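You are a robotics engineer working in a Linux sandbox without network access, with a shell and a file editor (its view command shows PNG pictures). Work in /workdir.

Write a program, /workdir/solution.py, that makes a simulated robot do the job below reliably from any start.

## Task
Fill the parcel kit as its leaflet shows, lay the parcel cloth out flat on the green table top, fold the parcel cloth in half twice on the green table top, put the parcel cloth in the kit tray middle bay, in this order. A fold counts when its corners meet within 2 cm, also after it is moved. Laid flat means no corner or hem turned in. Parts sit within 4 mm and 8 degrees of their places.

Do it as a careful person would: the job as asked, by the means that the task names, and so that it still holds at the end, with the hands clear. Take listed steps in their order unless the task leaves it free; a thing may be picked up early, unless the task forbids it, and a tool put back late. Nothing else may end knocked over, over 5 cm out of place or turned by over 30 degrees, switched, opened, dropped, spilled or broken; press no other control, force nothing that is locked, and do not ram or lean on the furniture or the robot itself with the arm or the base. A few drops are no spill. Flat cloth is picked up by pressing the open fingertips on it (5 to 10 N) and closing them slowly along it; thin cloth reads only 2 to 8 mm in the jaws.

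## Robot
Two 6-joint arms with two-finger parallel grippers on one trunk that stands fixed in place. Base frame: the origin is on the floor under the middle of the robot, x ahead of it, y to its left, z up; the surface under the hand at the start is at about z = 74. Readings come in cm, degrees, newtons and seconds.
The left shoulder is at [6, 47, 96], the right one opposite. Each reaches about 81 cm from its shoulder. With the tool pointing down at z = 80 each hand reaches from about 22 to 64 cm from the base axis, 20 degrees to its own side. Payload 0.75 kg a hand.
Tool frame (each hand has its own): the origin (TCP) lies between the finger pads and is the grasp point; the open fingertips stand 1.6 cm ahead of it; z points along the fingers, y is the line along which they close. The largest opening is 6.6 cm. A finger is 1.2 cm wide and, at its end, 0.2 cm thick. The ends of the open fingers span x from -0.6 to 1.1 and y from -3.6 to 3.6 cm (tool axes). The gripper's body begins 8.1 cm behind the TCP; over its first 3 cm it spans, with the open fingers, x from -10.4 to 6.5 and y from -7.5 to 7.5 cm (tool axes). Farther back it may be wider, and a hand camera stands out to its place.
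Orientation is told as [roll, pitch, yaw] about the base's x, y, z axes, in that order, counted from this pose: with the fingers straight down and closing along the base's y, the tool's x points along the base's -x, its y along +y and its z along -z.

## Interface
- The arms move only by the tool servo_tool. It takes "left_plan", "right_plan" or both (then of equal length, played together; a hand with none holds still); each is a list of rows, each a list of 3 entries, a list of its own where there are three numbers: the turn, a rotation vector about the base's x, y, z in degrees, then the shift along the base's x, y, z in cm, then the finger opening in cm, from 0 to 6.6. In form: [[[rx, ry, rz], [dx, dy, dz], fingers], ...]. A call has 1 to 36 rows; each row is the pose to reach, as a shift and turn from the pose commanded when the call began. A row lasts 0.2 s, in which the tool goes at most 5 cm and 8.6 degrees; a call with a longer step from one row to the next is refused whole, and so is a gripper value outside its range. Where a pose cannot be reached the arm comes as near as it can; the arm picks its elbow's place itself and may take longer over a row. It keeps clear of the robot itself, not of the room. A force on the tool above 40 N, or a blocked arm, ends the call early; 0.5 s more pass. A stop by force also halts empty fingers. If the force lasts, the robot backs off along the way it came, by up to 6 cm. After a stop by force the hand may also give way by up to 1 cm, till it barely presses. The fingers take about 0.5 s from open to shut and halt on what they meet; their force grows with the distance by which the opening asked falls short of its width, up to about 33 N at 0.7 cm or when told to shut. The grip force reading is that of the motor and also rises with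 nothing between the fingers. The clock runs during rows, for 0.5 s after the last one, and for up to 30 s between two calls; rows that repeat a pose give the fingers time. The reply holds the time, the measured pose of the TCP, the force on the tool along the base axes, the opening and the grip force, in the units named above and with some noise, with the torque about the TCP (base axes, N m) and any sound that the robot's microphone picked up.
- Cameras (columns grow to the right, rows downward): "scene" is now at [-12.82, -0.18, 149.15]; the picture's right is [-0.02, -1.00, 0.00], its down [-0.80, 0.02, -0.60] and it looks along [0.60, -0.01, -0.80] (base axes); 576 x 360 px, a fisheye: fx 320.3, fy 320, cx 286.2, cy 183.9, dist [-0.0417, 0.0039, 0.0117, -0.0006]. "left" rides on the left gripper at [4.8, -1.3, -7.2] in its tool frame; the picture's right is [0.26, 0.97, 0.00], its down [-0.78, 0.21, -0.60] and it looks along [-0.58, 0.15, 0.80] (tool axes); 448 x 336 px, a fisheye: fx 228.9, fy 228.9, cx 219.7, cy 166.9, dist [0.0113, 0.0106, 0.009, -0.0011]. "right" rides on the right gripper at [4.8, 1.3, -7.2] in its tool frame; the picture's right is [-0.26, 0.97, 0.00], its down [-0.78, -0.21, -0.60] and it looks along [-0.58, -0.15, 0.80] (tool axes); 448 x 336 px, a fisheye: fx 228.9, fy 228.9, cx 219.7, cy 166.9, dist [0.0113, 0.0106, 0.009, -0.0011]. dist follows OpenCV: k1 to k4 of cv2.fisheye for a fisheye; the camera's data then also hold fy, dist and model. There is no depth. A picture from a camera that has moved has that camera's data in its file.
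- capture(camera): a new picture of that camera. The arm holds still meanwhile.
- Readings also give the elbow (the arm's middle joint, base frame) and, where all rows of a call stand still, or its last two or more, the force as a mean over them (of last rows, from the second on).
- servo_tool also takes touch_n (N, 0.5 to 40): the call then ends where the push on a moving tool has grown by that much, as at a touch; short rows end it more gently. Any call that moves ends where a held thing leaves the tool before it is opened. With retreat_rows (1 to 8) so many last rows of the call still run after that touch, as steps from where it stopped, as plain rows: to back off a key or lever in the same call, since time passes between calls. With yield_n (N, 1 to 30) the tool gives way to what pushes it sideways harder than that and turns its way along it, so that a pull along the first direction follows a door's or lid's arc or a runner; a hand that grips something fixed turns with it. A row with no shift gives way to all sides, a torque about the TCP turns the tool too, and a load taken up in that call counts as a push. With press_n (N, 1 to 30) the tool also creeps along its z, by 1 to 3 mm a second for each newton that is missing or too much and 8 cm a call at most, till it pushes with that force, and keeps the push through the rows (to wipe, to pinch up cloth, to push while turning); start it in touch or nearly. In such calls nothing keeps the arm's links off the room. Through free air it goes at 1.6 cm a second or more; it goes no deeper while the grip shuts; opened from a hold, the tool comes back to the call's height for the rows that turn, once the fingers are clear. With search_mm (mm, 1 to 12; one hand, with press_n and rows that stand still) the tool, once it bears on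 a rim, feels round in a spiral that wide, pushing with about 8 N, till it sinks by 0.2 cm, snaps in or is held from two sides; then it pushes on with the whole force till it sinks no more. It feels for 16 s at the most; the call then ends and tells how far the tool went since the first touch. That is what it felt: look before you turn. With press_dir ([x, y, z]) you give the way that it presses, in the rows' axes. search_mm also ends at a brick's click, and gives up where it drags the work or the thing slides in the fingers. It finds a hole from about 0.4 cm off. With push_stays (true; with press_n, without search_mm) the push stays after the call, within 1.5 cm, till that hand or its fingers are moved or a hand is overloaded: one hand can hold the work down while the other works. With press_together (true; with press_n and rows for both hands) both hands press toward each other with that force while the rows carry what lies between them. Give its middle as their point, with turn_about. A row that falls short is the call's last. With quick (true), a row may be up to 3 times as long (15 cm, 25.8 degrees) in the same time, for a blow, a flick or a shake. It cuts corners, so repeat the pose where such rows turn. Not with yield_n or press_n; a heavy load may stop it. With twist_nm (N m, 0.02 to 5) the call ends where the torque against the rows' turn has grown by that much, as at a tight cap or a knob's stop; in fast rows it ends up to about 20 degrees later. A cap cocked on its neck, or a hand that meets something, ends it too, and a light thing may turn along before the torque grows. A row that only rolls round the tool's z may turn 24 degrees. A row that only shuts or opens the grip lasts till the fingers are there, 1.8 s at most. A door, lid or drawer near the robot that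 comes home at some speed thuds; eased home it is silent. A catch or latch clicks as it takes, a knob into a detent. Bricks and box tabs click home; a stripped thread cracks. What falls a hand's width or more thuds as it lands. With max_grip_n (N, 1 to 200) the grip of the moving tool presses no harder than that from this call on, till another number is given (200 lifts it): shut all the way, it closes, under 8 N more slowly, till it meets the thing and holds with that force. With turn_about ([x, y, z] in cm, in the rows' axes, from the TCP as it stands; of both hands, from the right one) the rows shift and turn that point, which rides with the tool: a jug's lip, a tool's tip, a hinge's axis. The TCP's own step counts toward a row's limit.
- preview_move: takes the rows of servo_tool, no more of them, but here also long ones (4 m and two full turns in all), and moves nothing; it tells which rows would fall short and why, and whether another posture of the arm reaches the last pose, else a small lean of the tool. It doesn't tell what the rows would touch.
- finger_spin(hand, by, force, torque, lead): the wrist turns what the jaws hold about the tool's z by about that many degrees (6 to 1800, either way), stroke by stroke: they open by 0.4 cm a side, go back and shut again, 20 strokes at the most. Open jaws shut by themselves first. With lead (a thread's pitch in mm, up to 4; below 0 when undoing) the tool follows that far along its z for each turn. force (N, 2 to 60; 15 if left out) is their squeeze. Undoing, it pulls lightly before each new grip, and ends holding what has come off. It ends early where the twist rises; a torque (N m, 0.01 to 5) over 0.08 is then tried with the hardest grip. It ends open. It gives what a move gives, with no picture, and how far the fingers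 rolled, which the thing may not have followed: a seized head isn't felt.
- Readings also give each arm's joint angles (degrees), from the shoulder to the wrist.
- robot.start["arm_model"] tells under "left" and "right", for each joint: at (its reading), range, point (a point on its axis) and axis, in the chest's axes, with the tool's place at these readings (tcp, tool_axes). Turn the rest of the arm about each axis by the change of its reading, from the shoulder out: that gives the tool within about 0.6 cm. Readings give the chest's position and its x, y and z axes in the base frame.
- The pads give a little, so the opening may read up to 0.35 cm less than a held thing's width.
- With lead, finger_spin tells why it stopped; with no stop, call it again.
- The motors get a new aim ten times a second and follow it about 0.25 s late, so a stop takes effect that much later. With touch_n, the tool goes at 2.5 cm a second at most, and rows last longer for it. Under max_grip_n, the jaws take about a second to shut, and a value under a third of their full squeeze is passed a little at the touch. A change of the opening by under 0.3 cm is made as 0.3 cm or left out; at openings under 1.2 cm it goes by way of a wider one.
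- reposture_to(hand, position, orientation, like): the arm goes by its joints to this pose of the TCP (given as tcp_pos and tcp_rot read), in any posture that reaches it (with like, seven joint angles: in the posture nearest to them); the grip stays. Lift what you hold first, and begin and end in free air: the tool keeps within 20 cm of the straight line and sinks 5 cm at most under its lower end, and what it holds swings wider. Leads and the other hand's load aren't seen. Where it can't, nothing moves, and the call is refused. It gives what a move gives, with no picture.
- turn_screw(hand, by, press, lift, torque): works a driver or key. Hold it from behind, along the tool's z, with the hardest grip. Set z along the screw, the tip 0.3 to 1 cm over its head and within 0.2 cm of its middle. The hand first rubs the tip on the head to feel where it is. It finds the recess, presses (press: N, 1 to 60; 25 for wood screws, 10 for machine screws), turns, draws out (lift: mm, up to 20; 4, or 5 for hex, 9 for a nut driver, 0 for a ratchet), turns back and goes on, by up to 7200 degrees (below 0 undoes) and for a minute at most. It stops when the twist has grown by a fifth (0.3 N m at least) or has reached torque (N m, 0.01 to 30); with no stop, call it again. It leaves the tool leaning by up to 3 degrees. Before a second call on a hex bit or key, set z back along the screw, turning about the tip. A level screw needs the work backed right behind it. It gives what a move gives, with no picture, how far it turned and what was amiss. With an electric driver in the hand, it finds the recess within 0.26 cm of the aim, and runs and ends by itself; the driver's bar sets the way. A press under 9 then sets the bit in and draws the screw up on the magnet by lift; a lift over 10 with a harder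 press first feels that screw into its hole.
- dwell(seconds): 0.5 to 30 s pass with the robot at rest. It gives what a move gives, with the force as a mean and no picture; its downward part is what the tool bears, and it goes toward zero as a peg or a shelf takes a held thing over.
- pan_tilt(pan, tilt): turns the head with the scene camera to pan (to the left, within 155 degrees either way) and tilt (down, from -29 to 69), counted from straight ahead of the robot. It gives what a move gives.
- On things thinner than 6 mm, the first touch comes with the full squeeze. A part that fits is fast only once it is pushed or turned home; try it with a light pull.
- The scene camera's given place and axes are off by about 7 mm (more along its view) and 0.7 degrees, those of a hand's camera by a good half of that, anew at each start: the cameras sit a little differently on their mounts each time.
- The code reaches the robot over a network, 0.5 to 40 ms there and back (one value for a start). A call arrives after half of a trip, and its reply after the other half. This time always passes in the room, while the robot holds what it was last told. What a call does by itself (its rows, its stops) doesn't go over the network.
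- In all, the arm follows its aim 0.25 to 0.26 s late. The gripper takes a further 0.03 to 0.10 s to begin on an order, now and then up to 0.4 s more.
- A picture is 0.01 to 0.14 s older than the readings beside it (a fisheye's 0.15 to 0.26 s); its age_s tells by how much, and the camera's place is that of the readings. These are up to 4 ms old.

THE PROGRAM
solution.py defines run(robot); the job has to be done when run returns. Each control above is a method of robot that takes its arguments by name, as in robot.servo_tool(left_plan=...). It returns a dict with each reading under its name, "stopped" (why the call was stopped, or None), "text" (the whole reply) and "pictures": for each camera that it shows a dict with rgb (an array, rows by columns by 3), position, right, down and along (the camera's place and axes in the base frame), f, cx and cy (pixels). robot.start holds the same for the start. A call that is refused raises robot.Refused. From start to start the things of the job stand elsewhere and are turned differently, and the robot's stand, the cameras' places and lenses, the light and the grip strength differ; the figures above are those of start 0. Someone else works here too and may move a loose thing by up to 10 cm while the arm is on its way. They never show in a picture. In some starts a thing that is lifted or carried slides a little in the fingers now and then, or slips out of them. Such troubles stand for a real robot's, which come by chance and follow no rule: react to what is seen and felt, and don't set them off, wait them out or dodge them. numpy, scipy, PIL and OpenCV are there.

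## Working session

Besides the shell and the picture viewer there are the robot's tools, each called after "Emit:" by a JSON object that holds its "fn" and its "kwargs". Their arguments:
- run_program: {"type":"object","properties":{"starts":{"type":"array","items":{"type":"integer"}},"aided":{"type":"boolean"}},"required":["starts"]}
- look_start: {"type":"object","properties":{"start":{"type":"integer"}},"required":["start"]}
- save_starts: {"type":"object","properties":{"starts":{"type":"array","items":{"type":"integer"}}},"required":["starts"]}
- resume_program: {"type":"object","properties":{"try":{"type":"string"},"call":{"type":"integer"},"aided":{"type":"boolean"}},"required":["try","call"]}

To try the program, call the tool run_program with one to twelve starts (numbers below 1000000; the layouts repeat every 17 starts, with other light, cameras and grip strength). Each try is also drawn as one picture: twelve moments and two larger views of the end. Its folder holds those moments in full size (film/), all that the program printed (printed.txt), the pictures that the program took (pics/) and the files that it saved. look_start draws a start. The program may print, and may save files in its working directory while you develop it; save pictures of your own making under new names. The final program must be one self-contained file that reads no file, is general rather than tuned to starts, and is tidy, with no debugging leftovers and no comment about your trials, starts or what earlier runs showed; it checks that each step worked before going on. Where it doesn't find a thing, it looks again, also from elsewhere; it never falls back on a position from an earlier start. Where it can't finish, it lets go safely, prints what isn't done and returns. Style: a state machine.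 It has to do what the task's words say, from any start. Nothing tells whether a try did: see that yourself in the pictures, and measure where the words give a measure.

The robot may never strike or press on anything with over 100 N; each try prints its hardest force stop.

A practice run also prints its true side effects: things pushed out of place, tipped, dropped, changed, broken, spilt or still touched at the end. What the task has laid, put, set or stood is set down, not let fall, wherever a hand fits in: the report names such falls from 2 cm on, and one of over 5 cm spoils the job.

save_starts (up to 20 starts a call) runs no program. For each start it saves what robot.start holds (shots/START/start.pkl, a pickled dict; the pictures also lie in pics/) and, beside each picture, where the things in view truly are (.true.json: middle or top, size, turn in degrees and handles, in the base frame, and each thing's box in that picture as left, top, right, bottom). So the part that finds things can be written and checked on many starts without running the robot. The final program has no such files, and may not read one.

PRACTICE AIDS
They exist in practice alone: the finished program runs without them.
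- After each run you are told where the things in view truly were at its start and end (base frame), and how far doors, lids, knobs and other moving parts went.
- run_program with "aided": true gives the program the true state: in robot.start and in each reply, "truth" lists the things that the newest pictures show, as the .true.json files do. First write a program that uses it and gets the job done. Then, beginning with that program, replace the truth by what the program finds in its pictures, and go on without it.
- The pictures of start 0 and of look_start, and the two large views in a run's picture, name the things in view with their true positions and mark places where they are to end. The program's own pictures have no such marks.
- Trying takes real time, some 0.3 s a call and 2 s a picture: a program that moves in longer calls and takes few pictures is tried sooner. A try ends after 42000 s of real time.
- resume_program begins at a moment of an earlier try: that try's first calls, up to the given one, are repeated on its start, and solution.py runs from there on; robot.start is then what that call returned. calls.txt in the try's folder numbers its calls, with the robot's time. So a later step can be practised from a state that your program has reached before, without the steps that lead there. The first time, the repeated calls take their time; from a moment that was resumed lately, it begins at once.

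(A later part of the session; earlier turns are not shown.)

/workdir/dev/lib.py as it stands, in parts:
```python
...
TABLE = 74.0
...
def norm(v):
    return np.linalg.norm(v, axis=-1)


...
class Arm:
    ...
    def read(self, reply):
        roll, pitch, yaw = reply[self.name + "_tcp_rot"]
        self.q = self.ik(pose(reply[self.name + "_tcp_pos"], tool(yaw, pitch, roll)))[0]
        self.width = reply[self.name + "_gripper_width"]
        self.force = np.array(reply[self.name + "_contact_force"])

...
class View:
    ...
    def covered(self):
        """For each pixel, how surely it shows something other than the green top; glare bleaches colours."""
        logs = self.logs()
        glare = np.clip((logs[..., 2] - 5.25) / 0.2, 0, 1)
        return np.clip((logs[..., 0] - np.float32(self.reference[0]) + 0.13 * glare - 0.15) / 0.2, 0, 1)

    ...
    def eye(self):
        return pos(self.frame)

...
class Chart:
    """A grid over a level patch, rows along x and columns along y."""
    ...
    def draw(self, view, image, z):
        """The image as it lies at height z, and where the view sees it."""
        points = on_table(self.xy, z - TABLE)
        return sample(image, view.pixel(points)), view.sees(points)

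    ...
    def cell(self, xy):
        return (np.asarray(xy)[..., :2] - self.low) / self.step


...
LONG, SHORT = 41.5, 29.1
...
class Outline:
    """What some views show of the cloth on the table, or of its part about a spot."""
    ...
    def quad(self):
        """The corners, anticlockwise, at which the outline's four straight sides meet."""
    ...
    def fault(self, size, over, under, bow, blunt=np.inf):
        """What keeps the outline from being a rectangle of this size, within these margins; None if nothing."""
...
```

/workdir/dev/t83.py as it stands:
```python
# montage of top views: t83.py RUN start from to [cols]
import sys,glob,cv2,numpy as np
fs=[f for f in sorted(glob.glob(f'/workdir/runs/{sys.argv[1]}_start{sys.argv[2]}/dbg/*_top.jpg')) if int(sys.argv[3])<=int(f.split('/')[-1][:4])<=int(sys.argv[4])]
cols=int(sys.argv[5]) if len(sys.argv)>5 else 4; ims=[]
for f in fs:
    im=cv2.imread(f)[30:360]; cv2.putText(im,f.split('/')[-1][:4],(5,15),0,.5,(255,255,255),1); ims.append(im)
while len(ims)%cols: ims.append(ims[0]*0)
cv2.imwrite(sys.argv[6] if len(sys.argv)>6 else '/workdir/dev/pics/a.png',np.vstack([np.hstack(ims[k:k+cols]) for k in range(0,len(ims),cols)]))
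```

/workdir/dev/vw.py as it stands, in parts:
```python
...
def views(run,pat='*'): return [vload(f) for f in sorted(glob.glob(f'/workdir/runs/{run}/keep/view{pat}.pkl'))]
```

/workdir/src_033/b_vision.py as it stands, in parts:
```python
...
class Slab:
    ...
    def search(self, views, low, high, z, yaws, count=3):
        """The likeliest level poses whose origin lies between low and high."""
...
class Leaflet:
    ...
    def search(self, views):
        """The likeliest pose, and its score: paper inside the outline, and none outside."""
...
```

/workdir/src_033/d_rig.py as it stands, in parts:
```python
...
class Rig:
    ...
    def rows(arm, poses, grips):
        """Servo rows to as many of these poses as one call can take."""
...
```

View /workdir/pics/a.png

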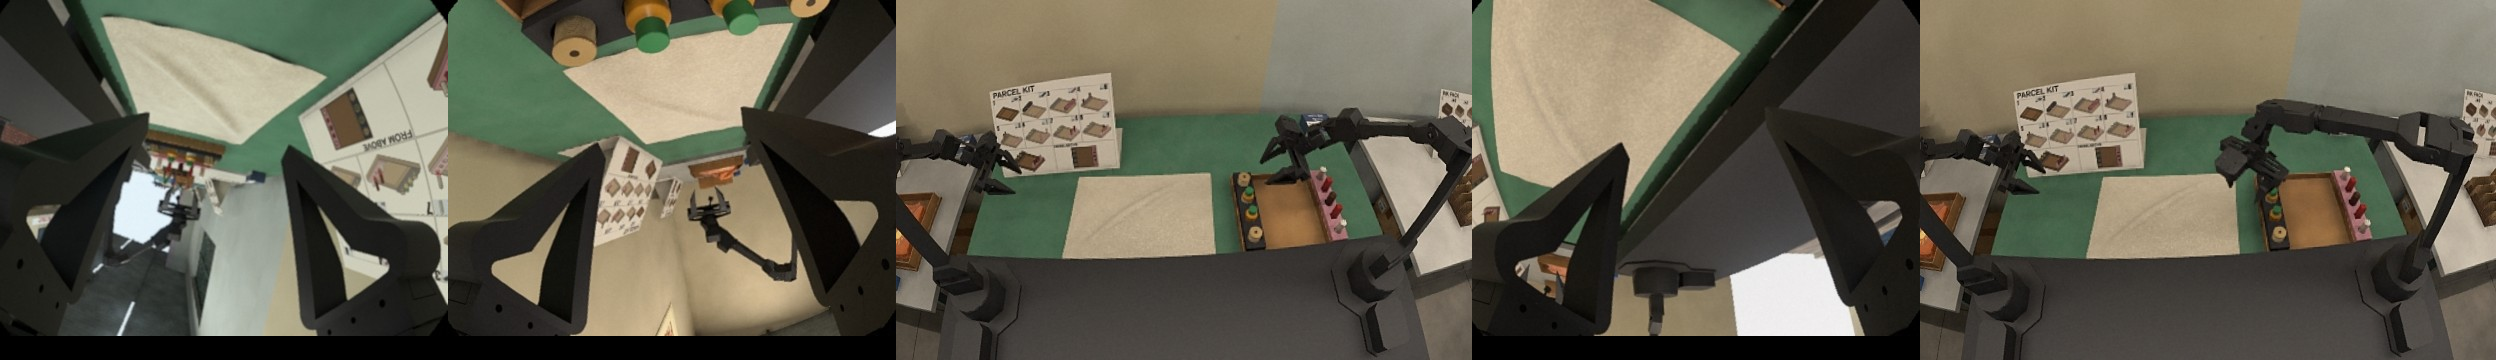

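View /workdir/pics/b.png

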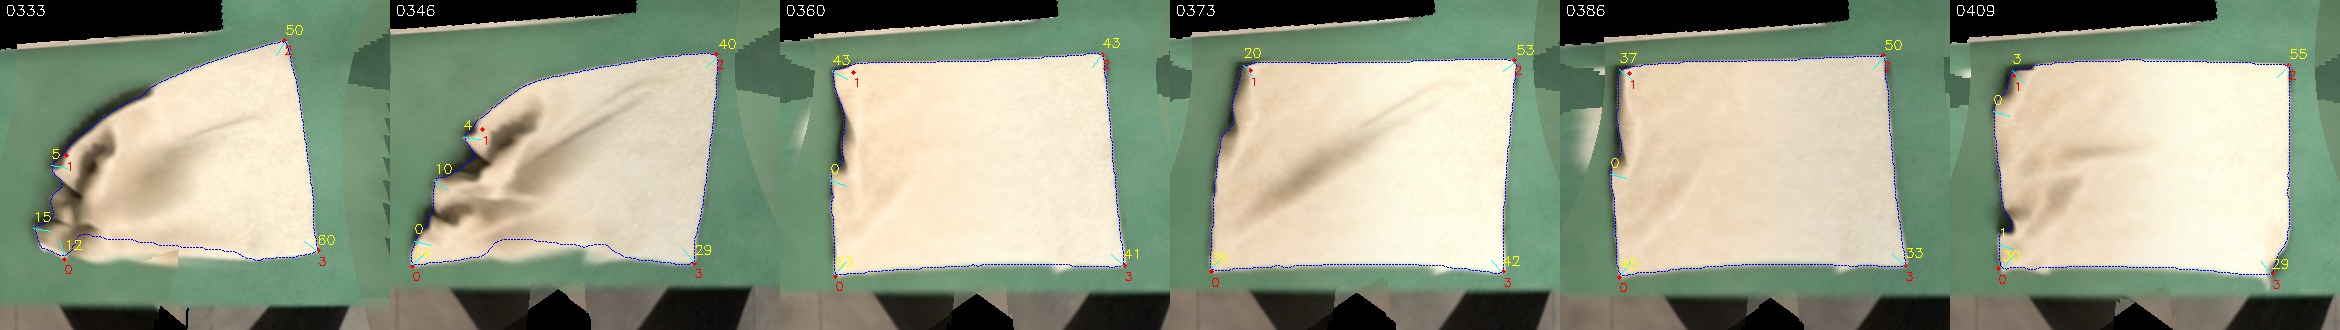

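```bash
cd /workdir/dev; cat > t92.py <<'E'
import sys,re,glob,numpy as np
from t60 import rows
np.set_printoptions(suppress=True,linewidth=250,precision=1,floatmode='fixed',sign=' ')
D=[]
for d in sorted(glob.glob('/workdir/runs/0[23][0-9]_start*')):
    run,s=d.split('/')[-1].split('_start')
    if int(run)<28: continue
    R=rows(run,s); G={}
    for r in R: G.setdefault(r[0],r)
    if 'wiped' not in G or 'folded' not in G: continue
    W=[r for r in R if r[0]=='wiped' and r[1]>G['folded'][1]]
    if not W: continue
    L=open(d+'/log.txt').read(); m=re.search(r'\] ear (\S+) \[\s*(\S+)\s+(\S+)',L)
    if not m: continue
    k=[i for i,r in enumerate(R) if r[0]=='taken'][0]; w=re.findall(r'(left|right) \S+ ([\d.]+)\)',R[k-1][2]) if R[k-1][0]=='lift' else ''
    B=G['before'][2]; F=G['folded'][2]; C=W[0][2]; H=np.linalg.norm(C[:,None,:2]-C[:,:2],axis=-1).max()
    o=lambda C:(C[[1,3,2],1]-C[0,1])
    print(run,s,'ear',m[1],m[3],'w',[x[1] for x in w],'strip c2-c3',(B[2]-B[3])[:2],'c1-c0',(B[1]-B[0])[:2],'| folded y',o(F),'wiped y',o(C),'x',C[[1,3,2],0]-C[0,0],'H %.1f'%H)
    D.append((run,s,C))
for dy in (0,-.3,-.6,-.9,-1.2):
  out=[]
  for dx in (0,-.3,-.6):
    n=m=0
    for run,s,C in D:
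        C=C.copy(); C[2:,1]+=dy; C[2:,0]+=dx; n+=np.linalg.norm(C[:,None,:2]-C[:,:2],axis=-1).max()<=2; m+=np.linalg.norm(C[:,None]-C,axis=-1).max()<=2
    out.append((dx,int(n),int(m)))
  print(dy,out,len(D))
E
python3 t92.py; grep -n "def hide" -A14 ../src/b_vision.py; grep -n "def viewpoint" -A34 ../src/d_rig.py; grep -n "def seat" -A45 ../src/f_kit.py | grep -n "\.T\b"; grep -n "def follow" -A22 ../src/e_find.py
```

```text
029 123 ear 3.66 3.65 w ['0.41', '0.43'] strip c2-c3 [ 0.6  0.4] c1-c0 [ 0.3  0.3] | folded y [ 0.1  1.8 -0.2] wiped y [ 0.2  2.1  0.2] x [ 0.3  0.3  0.6] H 2.1
029 124 ear 3.49 3.51 w ['0.42', '0.28'] strip c2-c3 [ 0.9 -0.1] c1-c0 [ 1.0 -0.4] | folded y [-0.1  0.8 -0.7] wiped y [-0.2  0.9 -0.4] x [ 1.1  0.1  1.6] H 2.0
029 125 ear 3.71 3.7 w ['0.42', '0.23'] strip c2-c3 [ 1.2  0.0] c1-c0 [ 0.7 -0.2] | folded y [-0.2  0.7 -1.8] wiped y [-0.1  0.8 -1.8] x [ 0.7  0.7  1.5] H 2.7
029 126 ear 2.90 2.87 w ['0.42', '0.23'] strip c2-c3 [ 1.0  0.1] c1-c0 [ 1.1  0.1] | folded y [ 0.4 -2.3 -4.0] wiped y [ 0.3  5.4 -3.4] x [ 1.1  1.9  4.7] H 9.2
029 127 ear 3.52 3.55 w ['0.70', '0.22'] strip c2-c3 [ 0.7 -0.1] c1-c0 [ 0.7 -0.2] | folded y [-0.4  0.5 -2.5] wiped y [-0.3  0.5 -2.3] x [ 0.6  0.2  0.7] H 2.8
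029 129 ear 3.55 3.57 w ['0.50', '0.97'] strip c2-c3 [ 0.7  0.0] c1-c0 [ 0.6  0.1] | folded y [ 0.0  0.1 -2.0] wiped y [ 0.0  0.2 -1.9] x [ 0.6 -0.3  0.2] H 2.2
029 132 ear 3.63 3.59 w ['0.42', '0.44'] strip c2-c3 [ 0.5  0.6] c1-c0 [ 1.0  1.0] | folded y [ 0.9  1.2 -0.1] wiped y [ 0.9  1.4  0.0] x [ 0.9  0.7  0.5] H 1.6
029 133 ear 3.55 3.58 w ['0.51', '0.22'] strip c2-c3 [ 0.7 -0.1] c1-c0 [ 0.7  0.1] | folded y [ 0.1  1.0 -1.0] wiped y [ 0.1  1.0 -0.8] x [ 0.6  0.4  1.0] H 1.9
031 136 ear 3.42 3.48 w ['0.52', '1.07'] strip c2-c3 [ 0.8 -0.1] c1-c0 [ 0.9 -0.1] | folded y [ 0.0  0.3 -1.1] wiped y [-0.1  0.5 -0.4] x [ 0.9  0.1  0.7] H 1.1
031 137 ear 3.64 3.62 w ['0.47', '1.08'] strip c2-c3 [ 1.0  0.4] c1-c0 [ 0.6  0.4] | folded y [ 0.6  2.6  0.0] wiped y [ 0.5  2.4  0.8] x [ 0.7  1.0  1.2] H 2.6
031 138 ear 3.63 3.67 w ['0.34', '0.42'] strip c2-c3 [ 0.7  0.4] c1-c0 [ 0.7  0.3] | folded y [ 0.4  1.6 -0.3] wiped y [ 0.5  2.4  1.1] x [ 0.7  0.9  0.8] H 2.6
031 139 ear 3.64 3.7 w ['0.43', '0.33'] strip c2-c3 [ 0.9  0.3] c1-c0 [ 0.7  0.4] | folded y [ 0.4  2.3  0.6] wiped y [ 0.4  2.5  1.0] x [ 0.5  0.9  1.1] H 2.7
031 141 ear 3.39 3.44 w ['0.40', '0.31'] strip c2-c3 [ 0.6  0.3] c1-c0 [ 1.1  0.5] | folded y [ 0.5  2.3 -0.8] wiped y [ 0.5  2.3  0.1] x [ 1.2  0.8  0.8] H 2.4
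031 145 ear 3.43 3.42 w ['0.51', '0.75'] strip c2-c3 [ 0.3 -0.4] c1-c0 [ 1.0 -1.3] | folded y [-1.4  1.4 -0.9] wiped y [-1.4  1.9  1.1] x [ 2.0  0.7  0.9] H 3.5
031 146 ear 3.61 3.59 w ['0.35', '0.46'] strip c2-c3 [ 0.5  0.6] c1-c0 [ 0.5  0.5] | folded y [ 0.8  3.4  0.7] wiped y [ 0.9  3.5  1.6] x [ 0.6  0.9  0.9] H 3.6
031 147 ear 3.56 3.52 w ['0.39', '1.01'] strip c2-c3 [ 0.8  0.3] c1-c0 [ 1.0  0.3] | folded y [ 0.8  2.8  0.0] wiped y [ 0.8  2.8  0.9] x [ 1.2  0.7  0.6] H 2.9
031 148 ear 3.40 3.37 w ['0.29', '0.77'] strip c2-c3 [-2.0 -1.6] c1-c0 [-1.3 -1.4] | folded y [-1.0 -3.9 -1.8] wiped y [-0.8 -2.9 -0.3] x [-1.5 -0.6 -1.0] H 3.0
031 165 ear 3.52 3.5 w ['0.50', '0.43'] strip c2-c3 [ 0.6 -0.1] c1-c0 [ 0.6 -0.4] | folded y [-0.3 -0.6 -2.3] wiped y [-0.3  0.5 -0.3] x [ 0.6  0.7  1.0] H 1.0
032 179 ear 3.65 3.55 w ['0.49', '0.78'] strip c2-c3 [ 0.8 -0.1] c1-c0 [ 2.1 -1.4] | folded y [-1.3  1.0 -0.8] wiped y [-1.3  1.5  0.3] x [ 2.1  0.7  1.1] H 3.1
032 182 ear 3.37 3.44 w ['0.53', '1.02'] strip c2-c3 [ 0.6 -0.2] c1-c0 [ 0.2  0.1] | folded y [ 0.1  1.0 -1.4] wiped y [ 0.1  1.3 -0.2] x [ 0.2  0.8  1.1] H 1.5
032 199 ear 3.74 3.71 w ['0.46', '0.18'] strip c2-c3 [ 0.6 -0.1] c1-c0 [ 0.7 -0.2] | folded y [-0.2  0.5 -1.2] wiped y [-0.2  0.7 -0.1] x [ 0.7 -0.1  0.5] H 1.2
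033 206 ear 3.63 3.68 w ['0.49', '1.01'] strip c2-c3 [ 0.6 -0.1] c1-c0 [ 0.5 -0.2] | folded y [ 0.1  2.1  0.2] wiped y [ 0.1  2.5  1.0] x [ 0.6  1.2  1.0] H 2.8
033 208 ear 3.50 3.49 w ['0.47', '0.40'] strip c2-c3 [ 0.3 -0.4] c1-c0 [ 0.3 -0.3] | folded y [-0.3  0.1 -1.9] wiped y [-0.3  0.5 -0.3] x [ 0.4  0.9  1.1] H 1.1
033 210 ear 3.39 3.38 w ['0.53', '0.23'] strip c2-c3 [ 0.6 -0.3] c1-c0 [ 0.4 -0.2] | folded y [-0.1  1.0 -1.0] wiped y [-0.1  1.6  0.6] x [ 0.4  0.6  1.1] H 1.7
033 220 ear 3.90 3.9 w ['0.46', '0.43'] strip c2-c3 [ 0.7  0.0] c1-c0 [ 1.0  0.0] | folded y [ 0.0  1.8 -1.7] wiped y [ 0.1  2.0  0.4] x [ 0.8  0.6  0.7] H 2.1
0 [(0, 9, 7), (-0.3, 9, 7), (-0.6, 9, 7)] 25
-0.3 [(0, 11, 9), (-0.3, 11, 9), (-0.6, 11, 7)] 25
-0.6 [(0, 11, 8), (-0.3, 14, 8), (-0.6, 15, 9)] 25
-0.9 [(0, 14, 8), (-0.3, 16, 10), (-0.6, 15, 11)] 25
-1.2 [(0, 13, 9), (-0.3, 13, 9), (-0.6, 14, 11)] 25
85:    def hide(self, points, grow=0):
86-        """Marks the convex body with these corners as hidden."""
87-        a, b = np.triu_indices(len(points), 1)
88-        share = np.linspace(0, 1, 5)[:, None, None]
89-        pixels = self.pixel((points[a] * share + points[b] * (1 - share)).reshape(-1, 3))
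90-        hull = cv2.convexHull(np.int32(pixels.round()))
91-        cv2.fillConvexPoly(self.hidden, hull, 1)
92-        if grow:
93-            cv2.polylines(self.hidden, [hull], True, 1, 2 * grow)
94-
95:    def hide_fingers(self, T, opening):
96-        for finger in finger_points(opening, (TIP, -5, -7)):
97-            self.hide(apply(T, finger), 4)
98-        dark = cv2.morphologyEx(np.uint8(self.share("black", "robot") > 0.3), cv2.MORPH_OPEN, np.ones((3, 3)))
99-        self.hidden &= cv2.dilate(cv2.morphologyEx(dark, cv2.MORPH_CLOSE, np.ones((9, 9))), np.ones((7, 7)))
100-
101:    def hide_balls(self, centres, radii):
102-        for (u, v), size in zip(self.pixel(centres), self.lens[0] * radii / norm(centres - self.eye)):
103-            cv2.circle(self.hidden, (int(u), int(v)), int(size) + 2, 1, -1)
104-
105-    def sees(self, points):
106-        u = self.pixel(points)
107-        height, width = self.hidden.shape
108-        inside = (u > 2).all(-1) & (u < (width - 3, height - 3)).all(-1)
109-        inside &= norm(u - self.lens[2:4]) < 1.08 * self.lens[0]
110-        rays = points - self.eye
111-        drop = np.clip((STAND[1][2] - self.eye[2]) / np.minimum(rays[..., 2], -1e-6), 0, 1)
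112-        behind_stand = (drop < 1) & (self.eye[0] + drop * rays[..., 0] < STAND[1][0])
113-        inside &= points[..., 2] > self.floor
114-        return inside & ~behind_stand & (sample(self.hidden, u, cv2.INTER_NEAREST) == 0)
115-
295:    def viewpoint(self, arm, target, distance, yaws=range(-165, 181, 15), pitches=(15, 0, 30, -15, -30, -45),
296-                  rolls=(0,), points=None):
297-        """A tool pose from which the camera has the target, and most of the points, in the free part of its picture."""
298-        angles = mesh(yaws, pitches, rolls)
299-        R = tool(*angles.T)
300-        poses = pose(target - R @ (distance * unit(np.array([-0.25, 0, 1])) + pos(arm.mount)), R)
301-        q, margin = arm.ik(poses)
302-        cost = (np.abs(q - arm.joints).max(1) / 90 + np.abs(angles[:, 1] - pitches[0]) / 30
303-                + 100 * (margin < 3) + 100 * (self.clearance(arm, poses, loaded=True) < 3))
304-        for k in np.flatnonzero(cost < 100) if points is not None else ():
305-            arm.sight.frame = poses[k] @ arm.mount
306-            cost[k] += 20 * (1 - arm.sight.sees(points).mean())
307-        return poses[cost.argmin()] if cost.min() < 100 else None
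308-
309-
310-def apart(one, two):
311-    """The least gap between two sets of balls."""
312-    (a, ra), (b, rb) = one, two
313-    square = (a * a).sum(-1)[..., None] + (b * b).sum(-1)[..., None, :] - 2 * a @ np.swapaxes(b, -1, -2)
314-    return (np.sqrt(np.maximum(square, 0)) - ra[:, None] - rb).min((-1, -2))
315-
316-
2:104-        poses = self.slot.T @ pose(R=turn(2, spins)) @ inv(held)
3:105-        poses[..., 2, 3] += np.maximum(0.05, self.slot.host.T[2, 3] + 0.25 - lowest_tip(poses))
19:121-        others = [t for t in self.rig.things if t.T is not None and t is not thing]
22:124-                      + [TRAY.beside(finder.tray.T, spots), spots[:, 0] - finder.front + 3], 0)
42:144-                index, spins = mesh(batch, np.arange(0, 360, 15)).T
75:518-        thing.T = slot.T @ pose(R=turn(2, spin))
96:539-        touching = shifted(arm.tcp, (block.T[2, 3] - lowest_tip(arm.tcp)) * Z)
40:    def follow(self, slab, scene):
41-        """Notes where the tray or a block has been moved to; blocks hide the tray's walls, but then stand for it."""
42-        mark = next((block for block in (self.pink, self.black) if block.placed and slab is self.tray), slab)
43-        fit = self.find_slab(mark, scene, 12, least=None if mark is slab else 0.45)
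44-        if fit and (slab.T is None or norm((pos(fit.T) - pos(mark.T))[:2]) > 1.5):
45-            self.lay(slab, fit.T if mark is slab else fit.T @ inv(mark.T) @ slab.T)
46-
47-    def find_heap(self):
48-        chart = Chart((18, -55), (74, 42), 0.5)
49-        values, seen = chart.draw(self.scene, self.scene.share("cloth", "white", "tinted"), TABLE + 1)
50-        local = apply(inv(self.leaflet.T), on_table(chart.xy))
51-        seen &= (local[..., 0] < -1) | (local[..., 1] < -LEAFLET.WIDTH / 2 - 1.5)
52-        mask = largest(cv2.morphologyEx(np.uint8(seen & (values > 0.4)), cv2.MORPH_OPEN, np.ones((5, 5))), 5)
53-        if mask.sum() * chart.step ** 2 > 120:
54-            self.cloth.shape, self.cloth.T = Heap(chart, mask), np.eye(4)
55-
56-    def find_top(self, views):
57-        """Notes how far the green top reaches."""
58-        chart = Chart((17.9, -85), (80, 75), 0.33)
59-        drawn = [chart.draw(view, view.share("table"), TABLE) for view in views]
60-        green, seen = sum(values * seen for values, seen in drawn), sum(seen for _, seen in drawn)
61-        rows, columns = (np.flatnonzero(green.sum(axis) > 0.25 * seen.sum(axis) + 10) for axis in (1, 0))
62-        if len(rows) and len(columns):
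```

```bash
cd /workdir/dev; python3 t83.py 033 219 345 443 5 /workdir/pics/a.png; python3 t83.py 033 210 345 403 5 /workdir/pics/b.png;  python3 t83.py 033 217 370 452 5 /workdir/pics/c.png; python3 - <<'E'
import cv2,numpy as np
ims=[cv2.imread(f'/workdir/pics/{k}.png') for k in 'abc']; W=max(i.shape[1] for i in ims)
cv2.imwrite('/workdir/pics/d.png',np.vstack([np.pad(i,((0,0),(0,W-i.shape[1]),(0,0))) for i in ims]))
E
for s in 219 210 217 213; do echo == $s; grep -h "\] shape\|flaps" ../runs/033_start$s/log.txt | uniq | tail -9 | cut -c1-150; done; grep -n "def pieces" -B0 -A5 ../src/*.py | cut -c1-190; grep -n "def lay" -A12 ../src/e_find.py; grep -n "things" ../src/*.py | cut -c1-170
```

```text
== 219
[350 710] shape [29.37 42.78 24.57 39.98] area 0.76 depths -0.39 6.78 chamfers [5.65 0.82 7.84 0.25] sure 1.00
[350 710] flaps ()
[364 739] shape [28.82 40.43 28.49 38.77] area 0.92 depths -0.92 0.75 chamfers [ 4.    0.    0.33 -0.49] sure 1.00
[364 739] flaps (([ 22.24 -10.82] 4.00))
[378 766] shape [29.39 40.92 28.06 40.49] area 0.96 depths -0.75 0.38 chamfers [ 4.01  0.2  -0.27 -0.26] sure 1.00
[378 766] flaps (([ 22.6 -10.4] 4.01))
[392 795] shape [28.72 38.82 27.77 40.57] area 0.94 depths -1.30 0.60 chamfers [ 0.4  -0.52 -0.45 -0.27] sure 1.00
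[392 795] flaps ()
[417 849] shape [29.76 40.36 28.36 41.24] area 0.98 depths -0.49 0.42 chamfers [0.86 0.42 0.55 0.08] sure 1.00
== 210
[364 735] shape [29.32 40.87 28.86 40.32] area 0.97 depths -0.57 2.05 chamfers [0.22 0.18 2.35 0.07] sure 1.00
[364 735] flaps (([57.13 28.7 ] 2.35))
[377 760] shape [28.9  40.23 28.18 39.25] area 0.93 depths -1.16 1.78 chamfers [ 0.27 -0.11  1.72 -0.46] sure 1.00
[377 760] flaps (([52.8  32.35] 1.72))
[377 760] shape [28.9  40.23 28.18 39.25] area 0.93 depths -1.16 1.78 chamfers [ 0.27 -0.11  1.72 -0.46] sure 1.00
[389 785] shape [28.78 40.49 28.51 39.24] area 0.94 depths -0.89 0.64 chamfers [ 0.17 -0.08  0.51 -0.35] sure 1.00
[389 785] flaps ()
[402 811] shape [29.32 41.2  29.23 40.82] area 0.99 depths -0.37 0.34 chamfers [-0.09  0.16  0.08  0.33] sure 1.00
[420 849] shape [14.98 41.32 15.11 42.2 ] area 1.03 depths -0.20 0.46 chamfers [0.87 0.29 0.14 0.72] sure 1.00
== 217
[375 740] flaps ()
[388 767] shape [29.51 41.4  28.14 40.09] area 0.97 depths -1.02 0.67 chamfers [0.88 0.12 0.28 2.14] sure 1.00
[388 767] flaps (([ 20.59 -12.07] 0.88) ([21.43 28.01] 2.14))
[388 767] shape [29.51 41.4  28.14 40.09] area 0.97 depths -1.02 0.67 chamfers [0.88 0.12 0.28 2.14] sure 1.00
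[416 831] shape [29.87 40.98 27.93 40.64] area 0.97 depths -0.33 1.13 chamfers [0.55 0.26 0.56 0.93] sure 0.99
[416 831] flaps (([18.81 30.66] 0.93))
[416 831] shape [29.87 40.98 27.93 40.64] area 0.97 depths -0.33 1.13 chamfers [0.55 0.26 0.56 0.93] sure 0.99
[434 864] shape [30.23 41.17 28.17 40.6 ] area 1.00 depths -0.55 0.49 chamfers [ 0.2   0.35  0.64 -0.34] sure 0.86
[450 892] shape [29.   41.16 28.74 41.3 ] area 1.00 depths -0.68 0.36 chamfers [ 0.22  0.04 -0.02  0.17] sure 1.00
== 213
[346 695] flaps ()
[360 724] shape [28.62 37.27 28.93 40.5 ] area 0.92 depths -0.90 1.54 chamfers [-0.39  0.2   0.53  0.44] sure 1.00
[360 724] flaps ()
[373 750] shape [28.45 40.3  28.54 40.52] area 0.94 depths -1.29 1.85 chamfers [-0.95  0.34  2.06  0.38] sure 1.00
[373 750] flaps (([52.96 28.27] 2.06))
[386 777] shape [28.38 36.92 28.81 40.19] area 0.92 depths -0.97 0.76 chamfers [-0.59  0.21  0.91  0.51] sure 1.00
[386 777] flaps ()
[409 836] shape [29.35 41.66 28.46 39.24] area 0.95 depths -0.80 1.37 chamfers [ 1.59  0.65  3.46 -0.51] sure 1.00
[409 836] flaps (([ 24.51 -10.81] 1.59) ([54.06 30.63] 3.46))
../src/b_vision.py:282:    def pieces(self):
../src/b_vision.py-283-        """The corners of convex pieces that cover it when it is filled."""
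../src/b_vision.py-284-        return [mesh((-12.9, 12.9), (-15.6, 15.6), (-3, 0)), mesh((-11, 11), (-14.3, 14.3), (0, 6.6))]
../src/b_vision.py-285-
../src/b_vision.py-286-    def pattern(self, xy):
../src/b_vision.py-287-        beyond = (np.abs(xy) - self.half[:2]).max(-1)
--
../src/b_vision.py:308:    def pieces(self):
../src/b_vision.py-309-        """The corners of convex pieces that cover it."""
../src/b_vision.py-310-        ends = np.linspace(-0.53, 0.53, 5)[:, None, None] * self.WIDTH * Y + [-0.3 * X, self.TOP + Z, self.DEPTH * X]
../src/b_vision.py-311-        return [np.vstack(pair) for pair in zip(ends, ends[1:])]
../src/b_vision.py-312-
../src/b_vision.py-313-    def outline(self, grow):
70:    def lay(self, thing, T):
71-        """Notes the level place of the tray or a block; what sits in it goes along."""
72-        top = thing.shape.top + 0.4 * (thing is not self.tray and TRAY.beside(self.tray.T, pos(T)) < 0)
73-        before, thing.T = thing.T, pose([*pos(T)[:2], top], turn(2, heading(T[:, 0])))
74-        if thing is self.tray and before is not None:
75-            for other in self.rig.things:
76-                if other.placed:
77-                    other.T = thing.T @ inv(before) @ other.T
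78-
79-    def find_slab(self, thing, view, radius, slack=(0.7, 0.7, 3, 1.5, 1.5, 0.7), reaches=(5, 3, 2, 2), least=None):
80-        """The best fit near the last known place, or anywhere if there is none."""
81-        shape, T = thing.shape, thing.T
82-        if T is None:
../src/d_rig.py:32:        self.things = []
../src/d_rig.py:171:        """For each tool pose, the arm's least distance from the things, the stand and the other arm."""
../src/d_rig.py:181:        for thing in self.things:
../src/d_rig.py:263:        """Lifts the tool out from among the things."""
../src/e_find.py:1:# ---------------------------------------------------------------- finding things
../src/e_find.py:4:    """Keeps the places of the things up to date."""
../src/e_find.py:15:        rig.things = [self.tray, self.black, self.pink, self.leaflet, self.cloth] + self.parts
../src/e_find.py:21:    def loose(self, things):
../src/e_find.py:22:        return [t for t in things if not t.placed and all(t is not arm.load for arm in self.rig.arms)]
../src/e_find.py:75:            for other in self.rig.things:
../src/e_find.py:184:        others = [t for t in self.rig.things if t.T is not None and t is not thing]
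../src/e_find.py:230:        """Looks from more and more places, first where things were lost, until every loose part is found."""
../src/f_kit.py:121:        others = [t for t in self.rig.things if t.T is not None and t is not thing]
../src/f_kit.py:206:        """The things for the next slot, then the same after a closer look, then those that stand in their way."""
../src/f_kit.py:424:        for other in self.rig.things:
../src/f_kit.py:559:        thing = next((t for t in finder.loose(rig.things) if t.shape is slot.shape
```

View /workdir/pics/d.png

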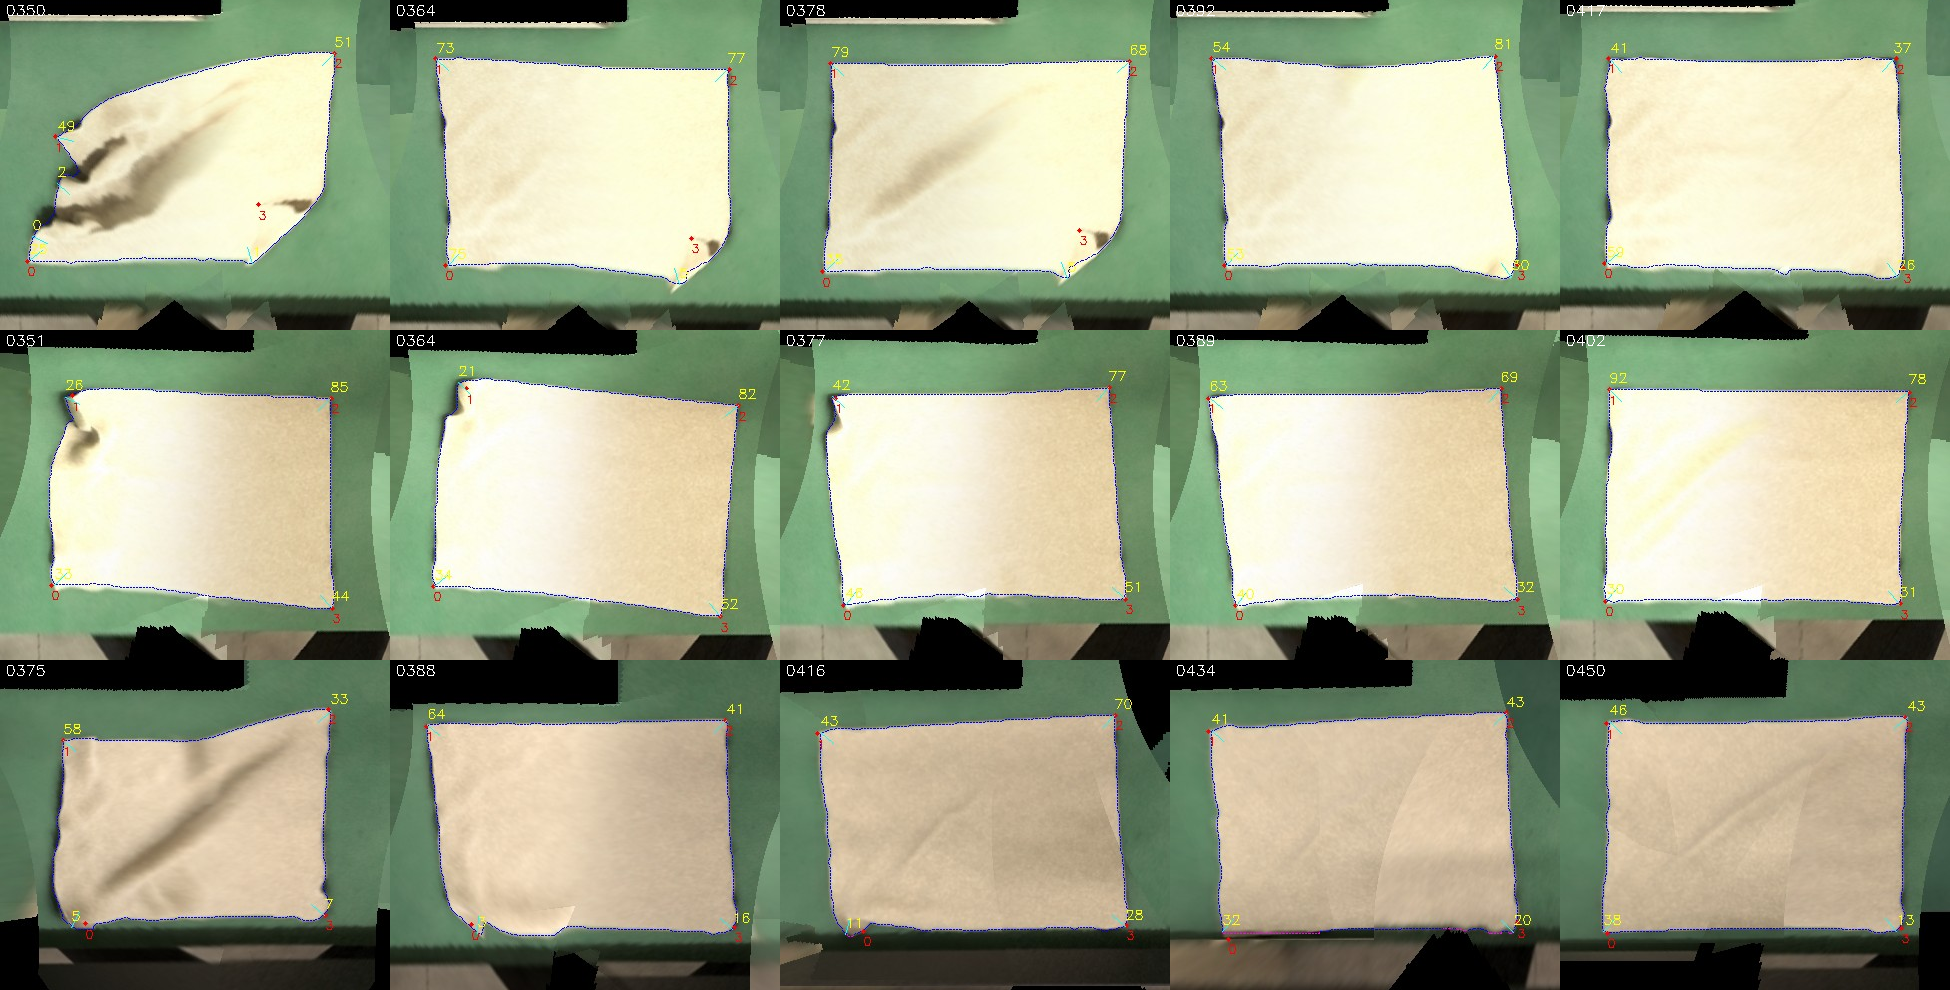

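```bash
cd /workdir/dev; grep -n "class Part\|class Round\|class Thing\|class Block\|class Tray\|^class " ../src/b_vision.py; sed -n '/^class Thing/,/^class /p' ../src/*.py | head -50; grep -n "reel\|bottle" ../src/b_vision.py ../src/f_kit.py | cut -c1-200; cat ed.py; sed -n 20,45p ../src/d_rig.py
```

```text
25:class View:
125:class Chart:
170:class Slab:
209:class Block(Slab):
265:class Tray(Slab):
299:class Leaflet:
336:class Heap:
350:class Part:
494:class Fit:
class Thing:
    """Something on the table or in a hand; T is None while its place is not known."""

    def __init__(self, shape, T=None):
        self.shape, self.T, self.placed = shape, T, False
        self.handled = 0

    def distance(self, points):
        return self.shape.distance(apply(inv(self.T), points))

    @property
    def middle(self):
        return apply(self.T, self.shape.length / 2 * Z) if isinstance(self.shape, Part) else pos(self.T)

    @property
    def top(self):
        return TABLE + (27 if self.shape is LEAFLET else 10)

    @property
    def standing(self):
        return self.T[2, 2] > 0.9


class Rig:
../src/b_vision.py:561:REEL = Part("thread reel", [(("thread",), [(0, 1.68), (6.2, 1.68)])], 5.5, reversible=True, akin=("wood",))
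../src/b_vision.py:562:BOTTLE = Part("gum bottle", [(("amber",), [(0, 1.6), (5.4, 1.6), (6.3, 1.05)]),
../src/f_kit.py:474:        Tells whether it went down freely, and both ends are then less than the slack above the rim.
def sub(path, old, new):
    s = open(path).read()
    assert s.count(old) == 1, (path, old, s.count(old))
    open(path, 'w').write(s.replace(old, new))
A, B, C, D, E, O, K, G, H, J = ('/workdir/src/' + n + '.py' for n in 'a_base b_vision c_calib d_rig e_find e_outline f_kit g_cloth h_cloth z_job'.split())

    @property
    def standing(self):
        return self.T[2, 2] > 0.9


class Rig:
    """Moves the arms clear of what is known to stand about, and takes pictures."""

    def __init__(self, robot):
        self.robot = robot
        self.arms = self.left, self.right = [Arm(name, robot.start) for name in ("left", "right")]
        self.things = []
        self.calibration = self.reference = None

    def other(self, arm):
        return self.left if arm is self.right else self.right

    def call(self, name, **arguments):
        try:
            reply = getattr(self.robot, name)(**arguments)
        except self.robot.Refused as refusal:
            raise Retry(f"{name} was refused: {refusal}")
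        dbg.STATE['n'] += 1; dbg.STATE['t'] = reply.get('time', dbg.STATE['t']); dbg.STATE['truth'] = reply.get('truth') or dbg.STATE.get('truth')  # DBG
        if reply.get('stopped'): log('stopped', reply['stopped'][:110])  # DBG
        if "left_tcp_pos" in reply:
```

```bash
cd /workdir/dev; cat vw.py; cat > t93.py <<'E'
from vw import *
V=views('033_start204'); tiles=[]
for lo,hi in ((424,430),(440,447),(470,477)):
    vs=[v for v in V if lo<=v.n<=hi]; print([(v.n,v.arm and v.arm.name,v.eye.round(0).tolist()) for v in vs]); row=[]
    ch=Chart((17,-22),(56,0),0.125)
    for v in vs:
        val,seen=ch.draw(v,v.covered(),TABLE+.15); im=np.uint8(np.stack([val*255,val*255,val*255],-1)); im[~seen]=(90,0,0)
        for c in vs[-1].own: 
            u=ch.cell(c).round().astype(int); cv2.circle(im,(int(u[1]),int(u[0])),2,(255,0,0),-1)
        im=np.ascontiguousarray(im[::-1,::-1]); cv2.putText(im,str(v.n),(2,14),0,.5,(255,255,0),1); row.append(im)
    row+=[row[0]*0]*(6-len(row)); tiles.append(np.hstack(row))
    last=[v for v in vs if v.arm]+[vs[-1]]
    for name,use in (('last',last),('all',vs)):
        o=Outline(use,17.9); q=o.quad(); print(name,o.fault((SHORT,LONG),1.3,1.3,1.2,1.0),norm(np.roll(q,-1,0)-q).round(1))
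Image.fromarray(np.vstack(tiles)).save('/workdir/pics/a.png')
E
python3 t93.py
```

```text
# load kept views
import sys,pickle,glob; sys.path.insert(0,'/workdir/dev')
import dbg; dbg.QUIET[0]=True
import lib; from lib import *
from PIL import Image
def vload(f):
    d=pickle.load(open(f,'rb')); v=View.__new__(View); v.rgb,v.lens,v.frame,v.hidden,v.reference=[d[k] for k in ('rgb','lens','frame','hidden','reference')]; v.floor=0; v.maps=None; v.arm=None; v.d=d; v.n=int(f.split('view')[-1][:4]); v.name=f.split('/')[-1][9:-4]
    t=next((t for t in d['truth'] if t['name']=='parcel cloth'),None); v.t=t; v.own=apply(d['bias'],np.array(t['own_corners'])) if t and 'own_corners' in t else None
    return v
def views(run,pat='*'): return [vload(f) for f in sorted(glob.glob(f'/workdir/runs/{run}/keep/view{pat}.pkl'))]
[(428, None, [50.0, 47.0, 93.0]), (429, None, [35.0, -33.0, 93.0]), (430, None, [-14.0, -0.0, 150.0])]
last a side is 2.0 cm off its length [27.1 42.  27.1 41.5]
all None [29.7 41.7 30.1 41.5]
[(442, None, [35.0, 51.0, 92.0]), (443, None, [35.0, -33.0, 93.0]), (444, None, [-14.0, -0.0, 150.0]), (446, None, [32.0, -17.0, 100.0]), (447, None, [-14.0, -0.0, 150.0])]
last a side is 2.1 cm off its length [27.  41.8 27.4 41.5]
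all None [29.7 41.6 29.4 41.5]
[(472, None, [35.0, 51.0, 92.0]), (473, None, [35.0, -33.0, 93.0]), (474, None, [-14.0, -0.0, 150.0]), (476, None, [32.0, -16.0, 100.0]), (477, None, [-14.0, -0.0, 150.0])]
last a side is 1.7 cm off its length [27.5 41.7 27.4 41.4]
all None [29.6 41.6 29.1 41.4]
```

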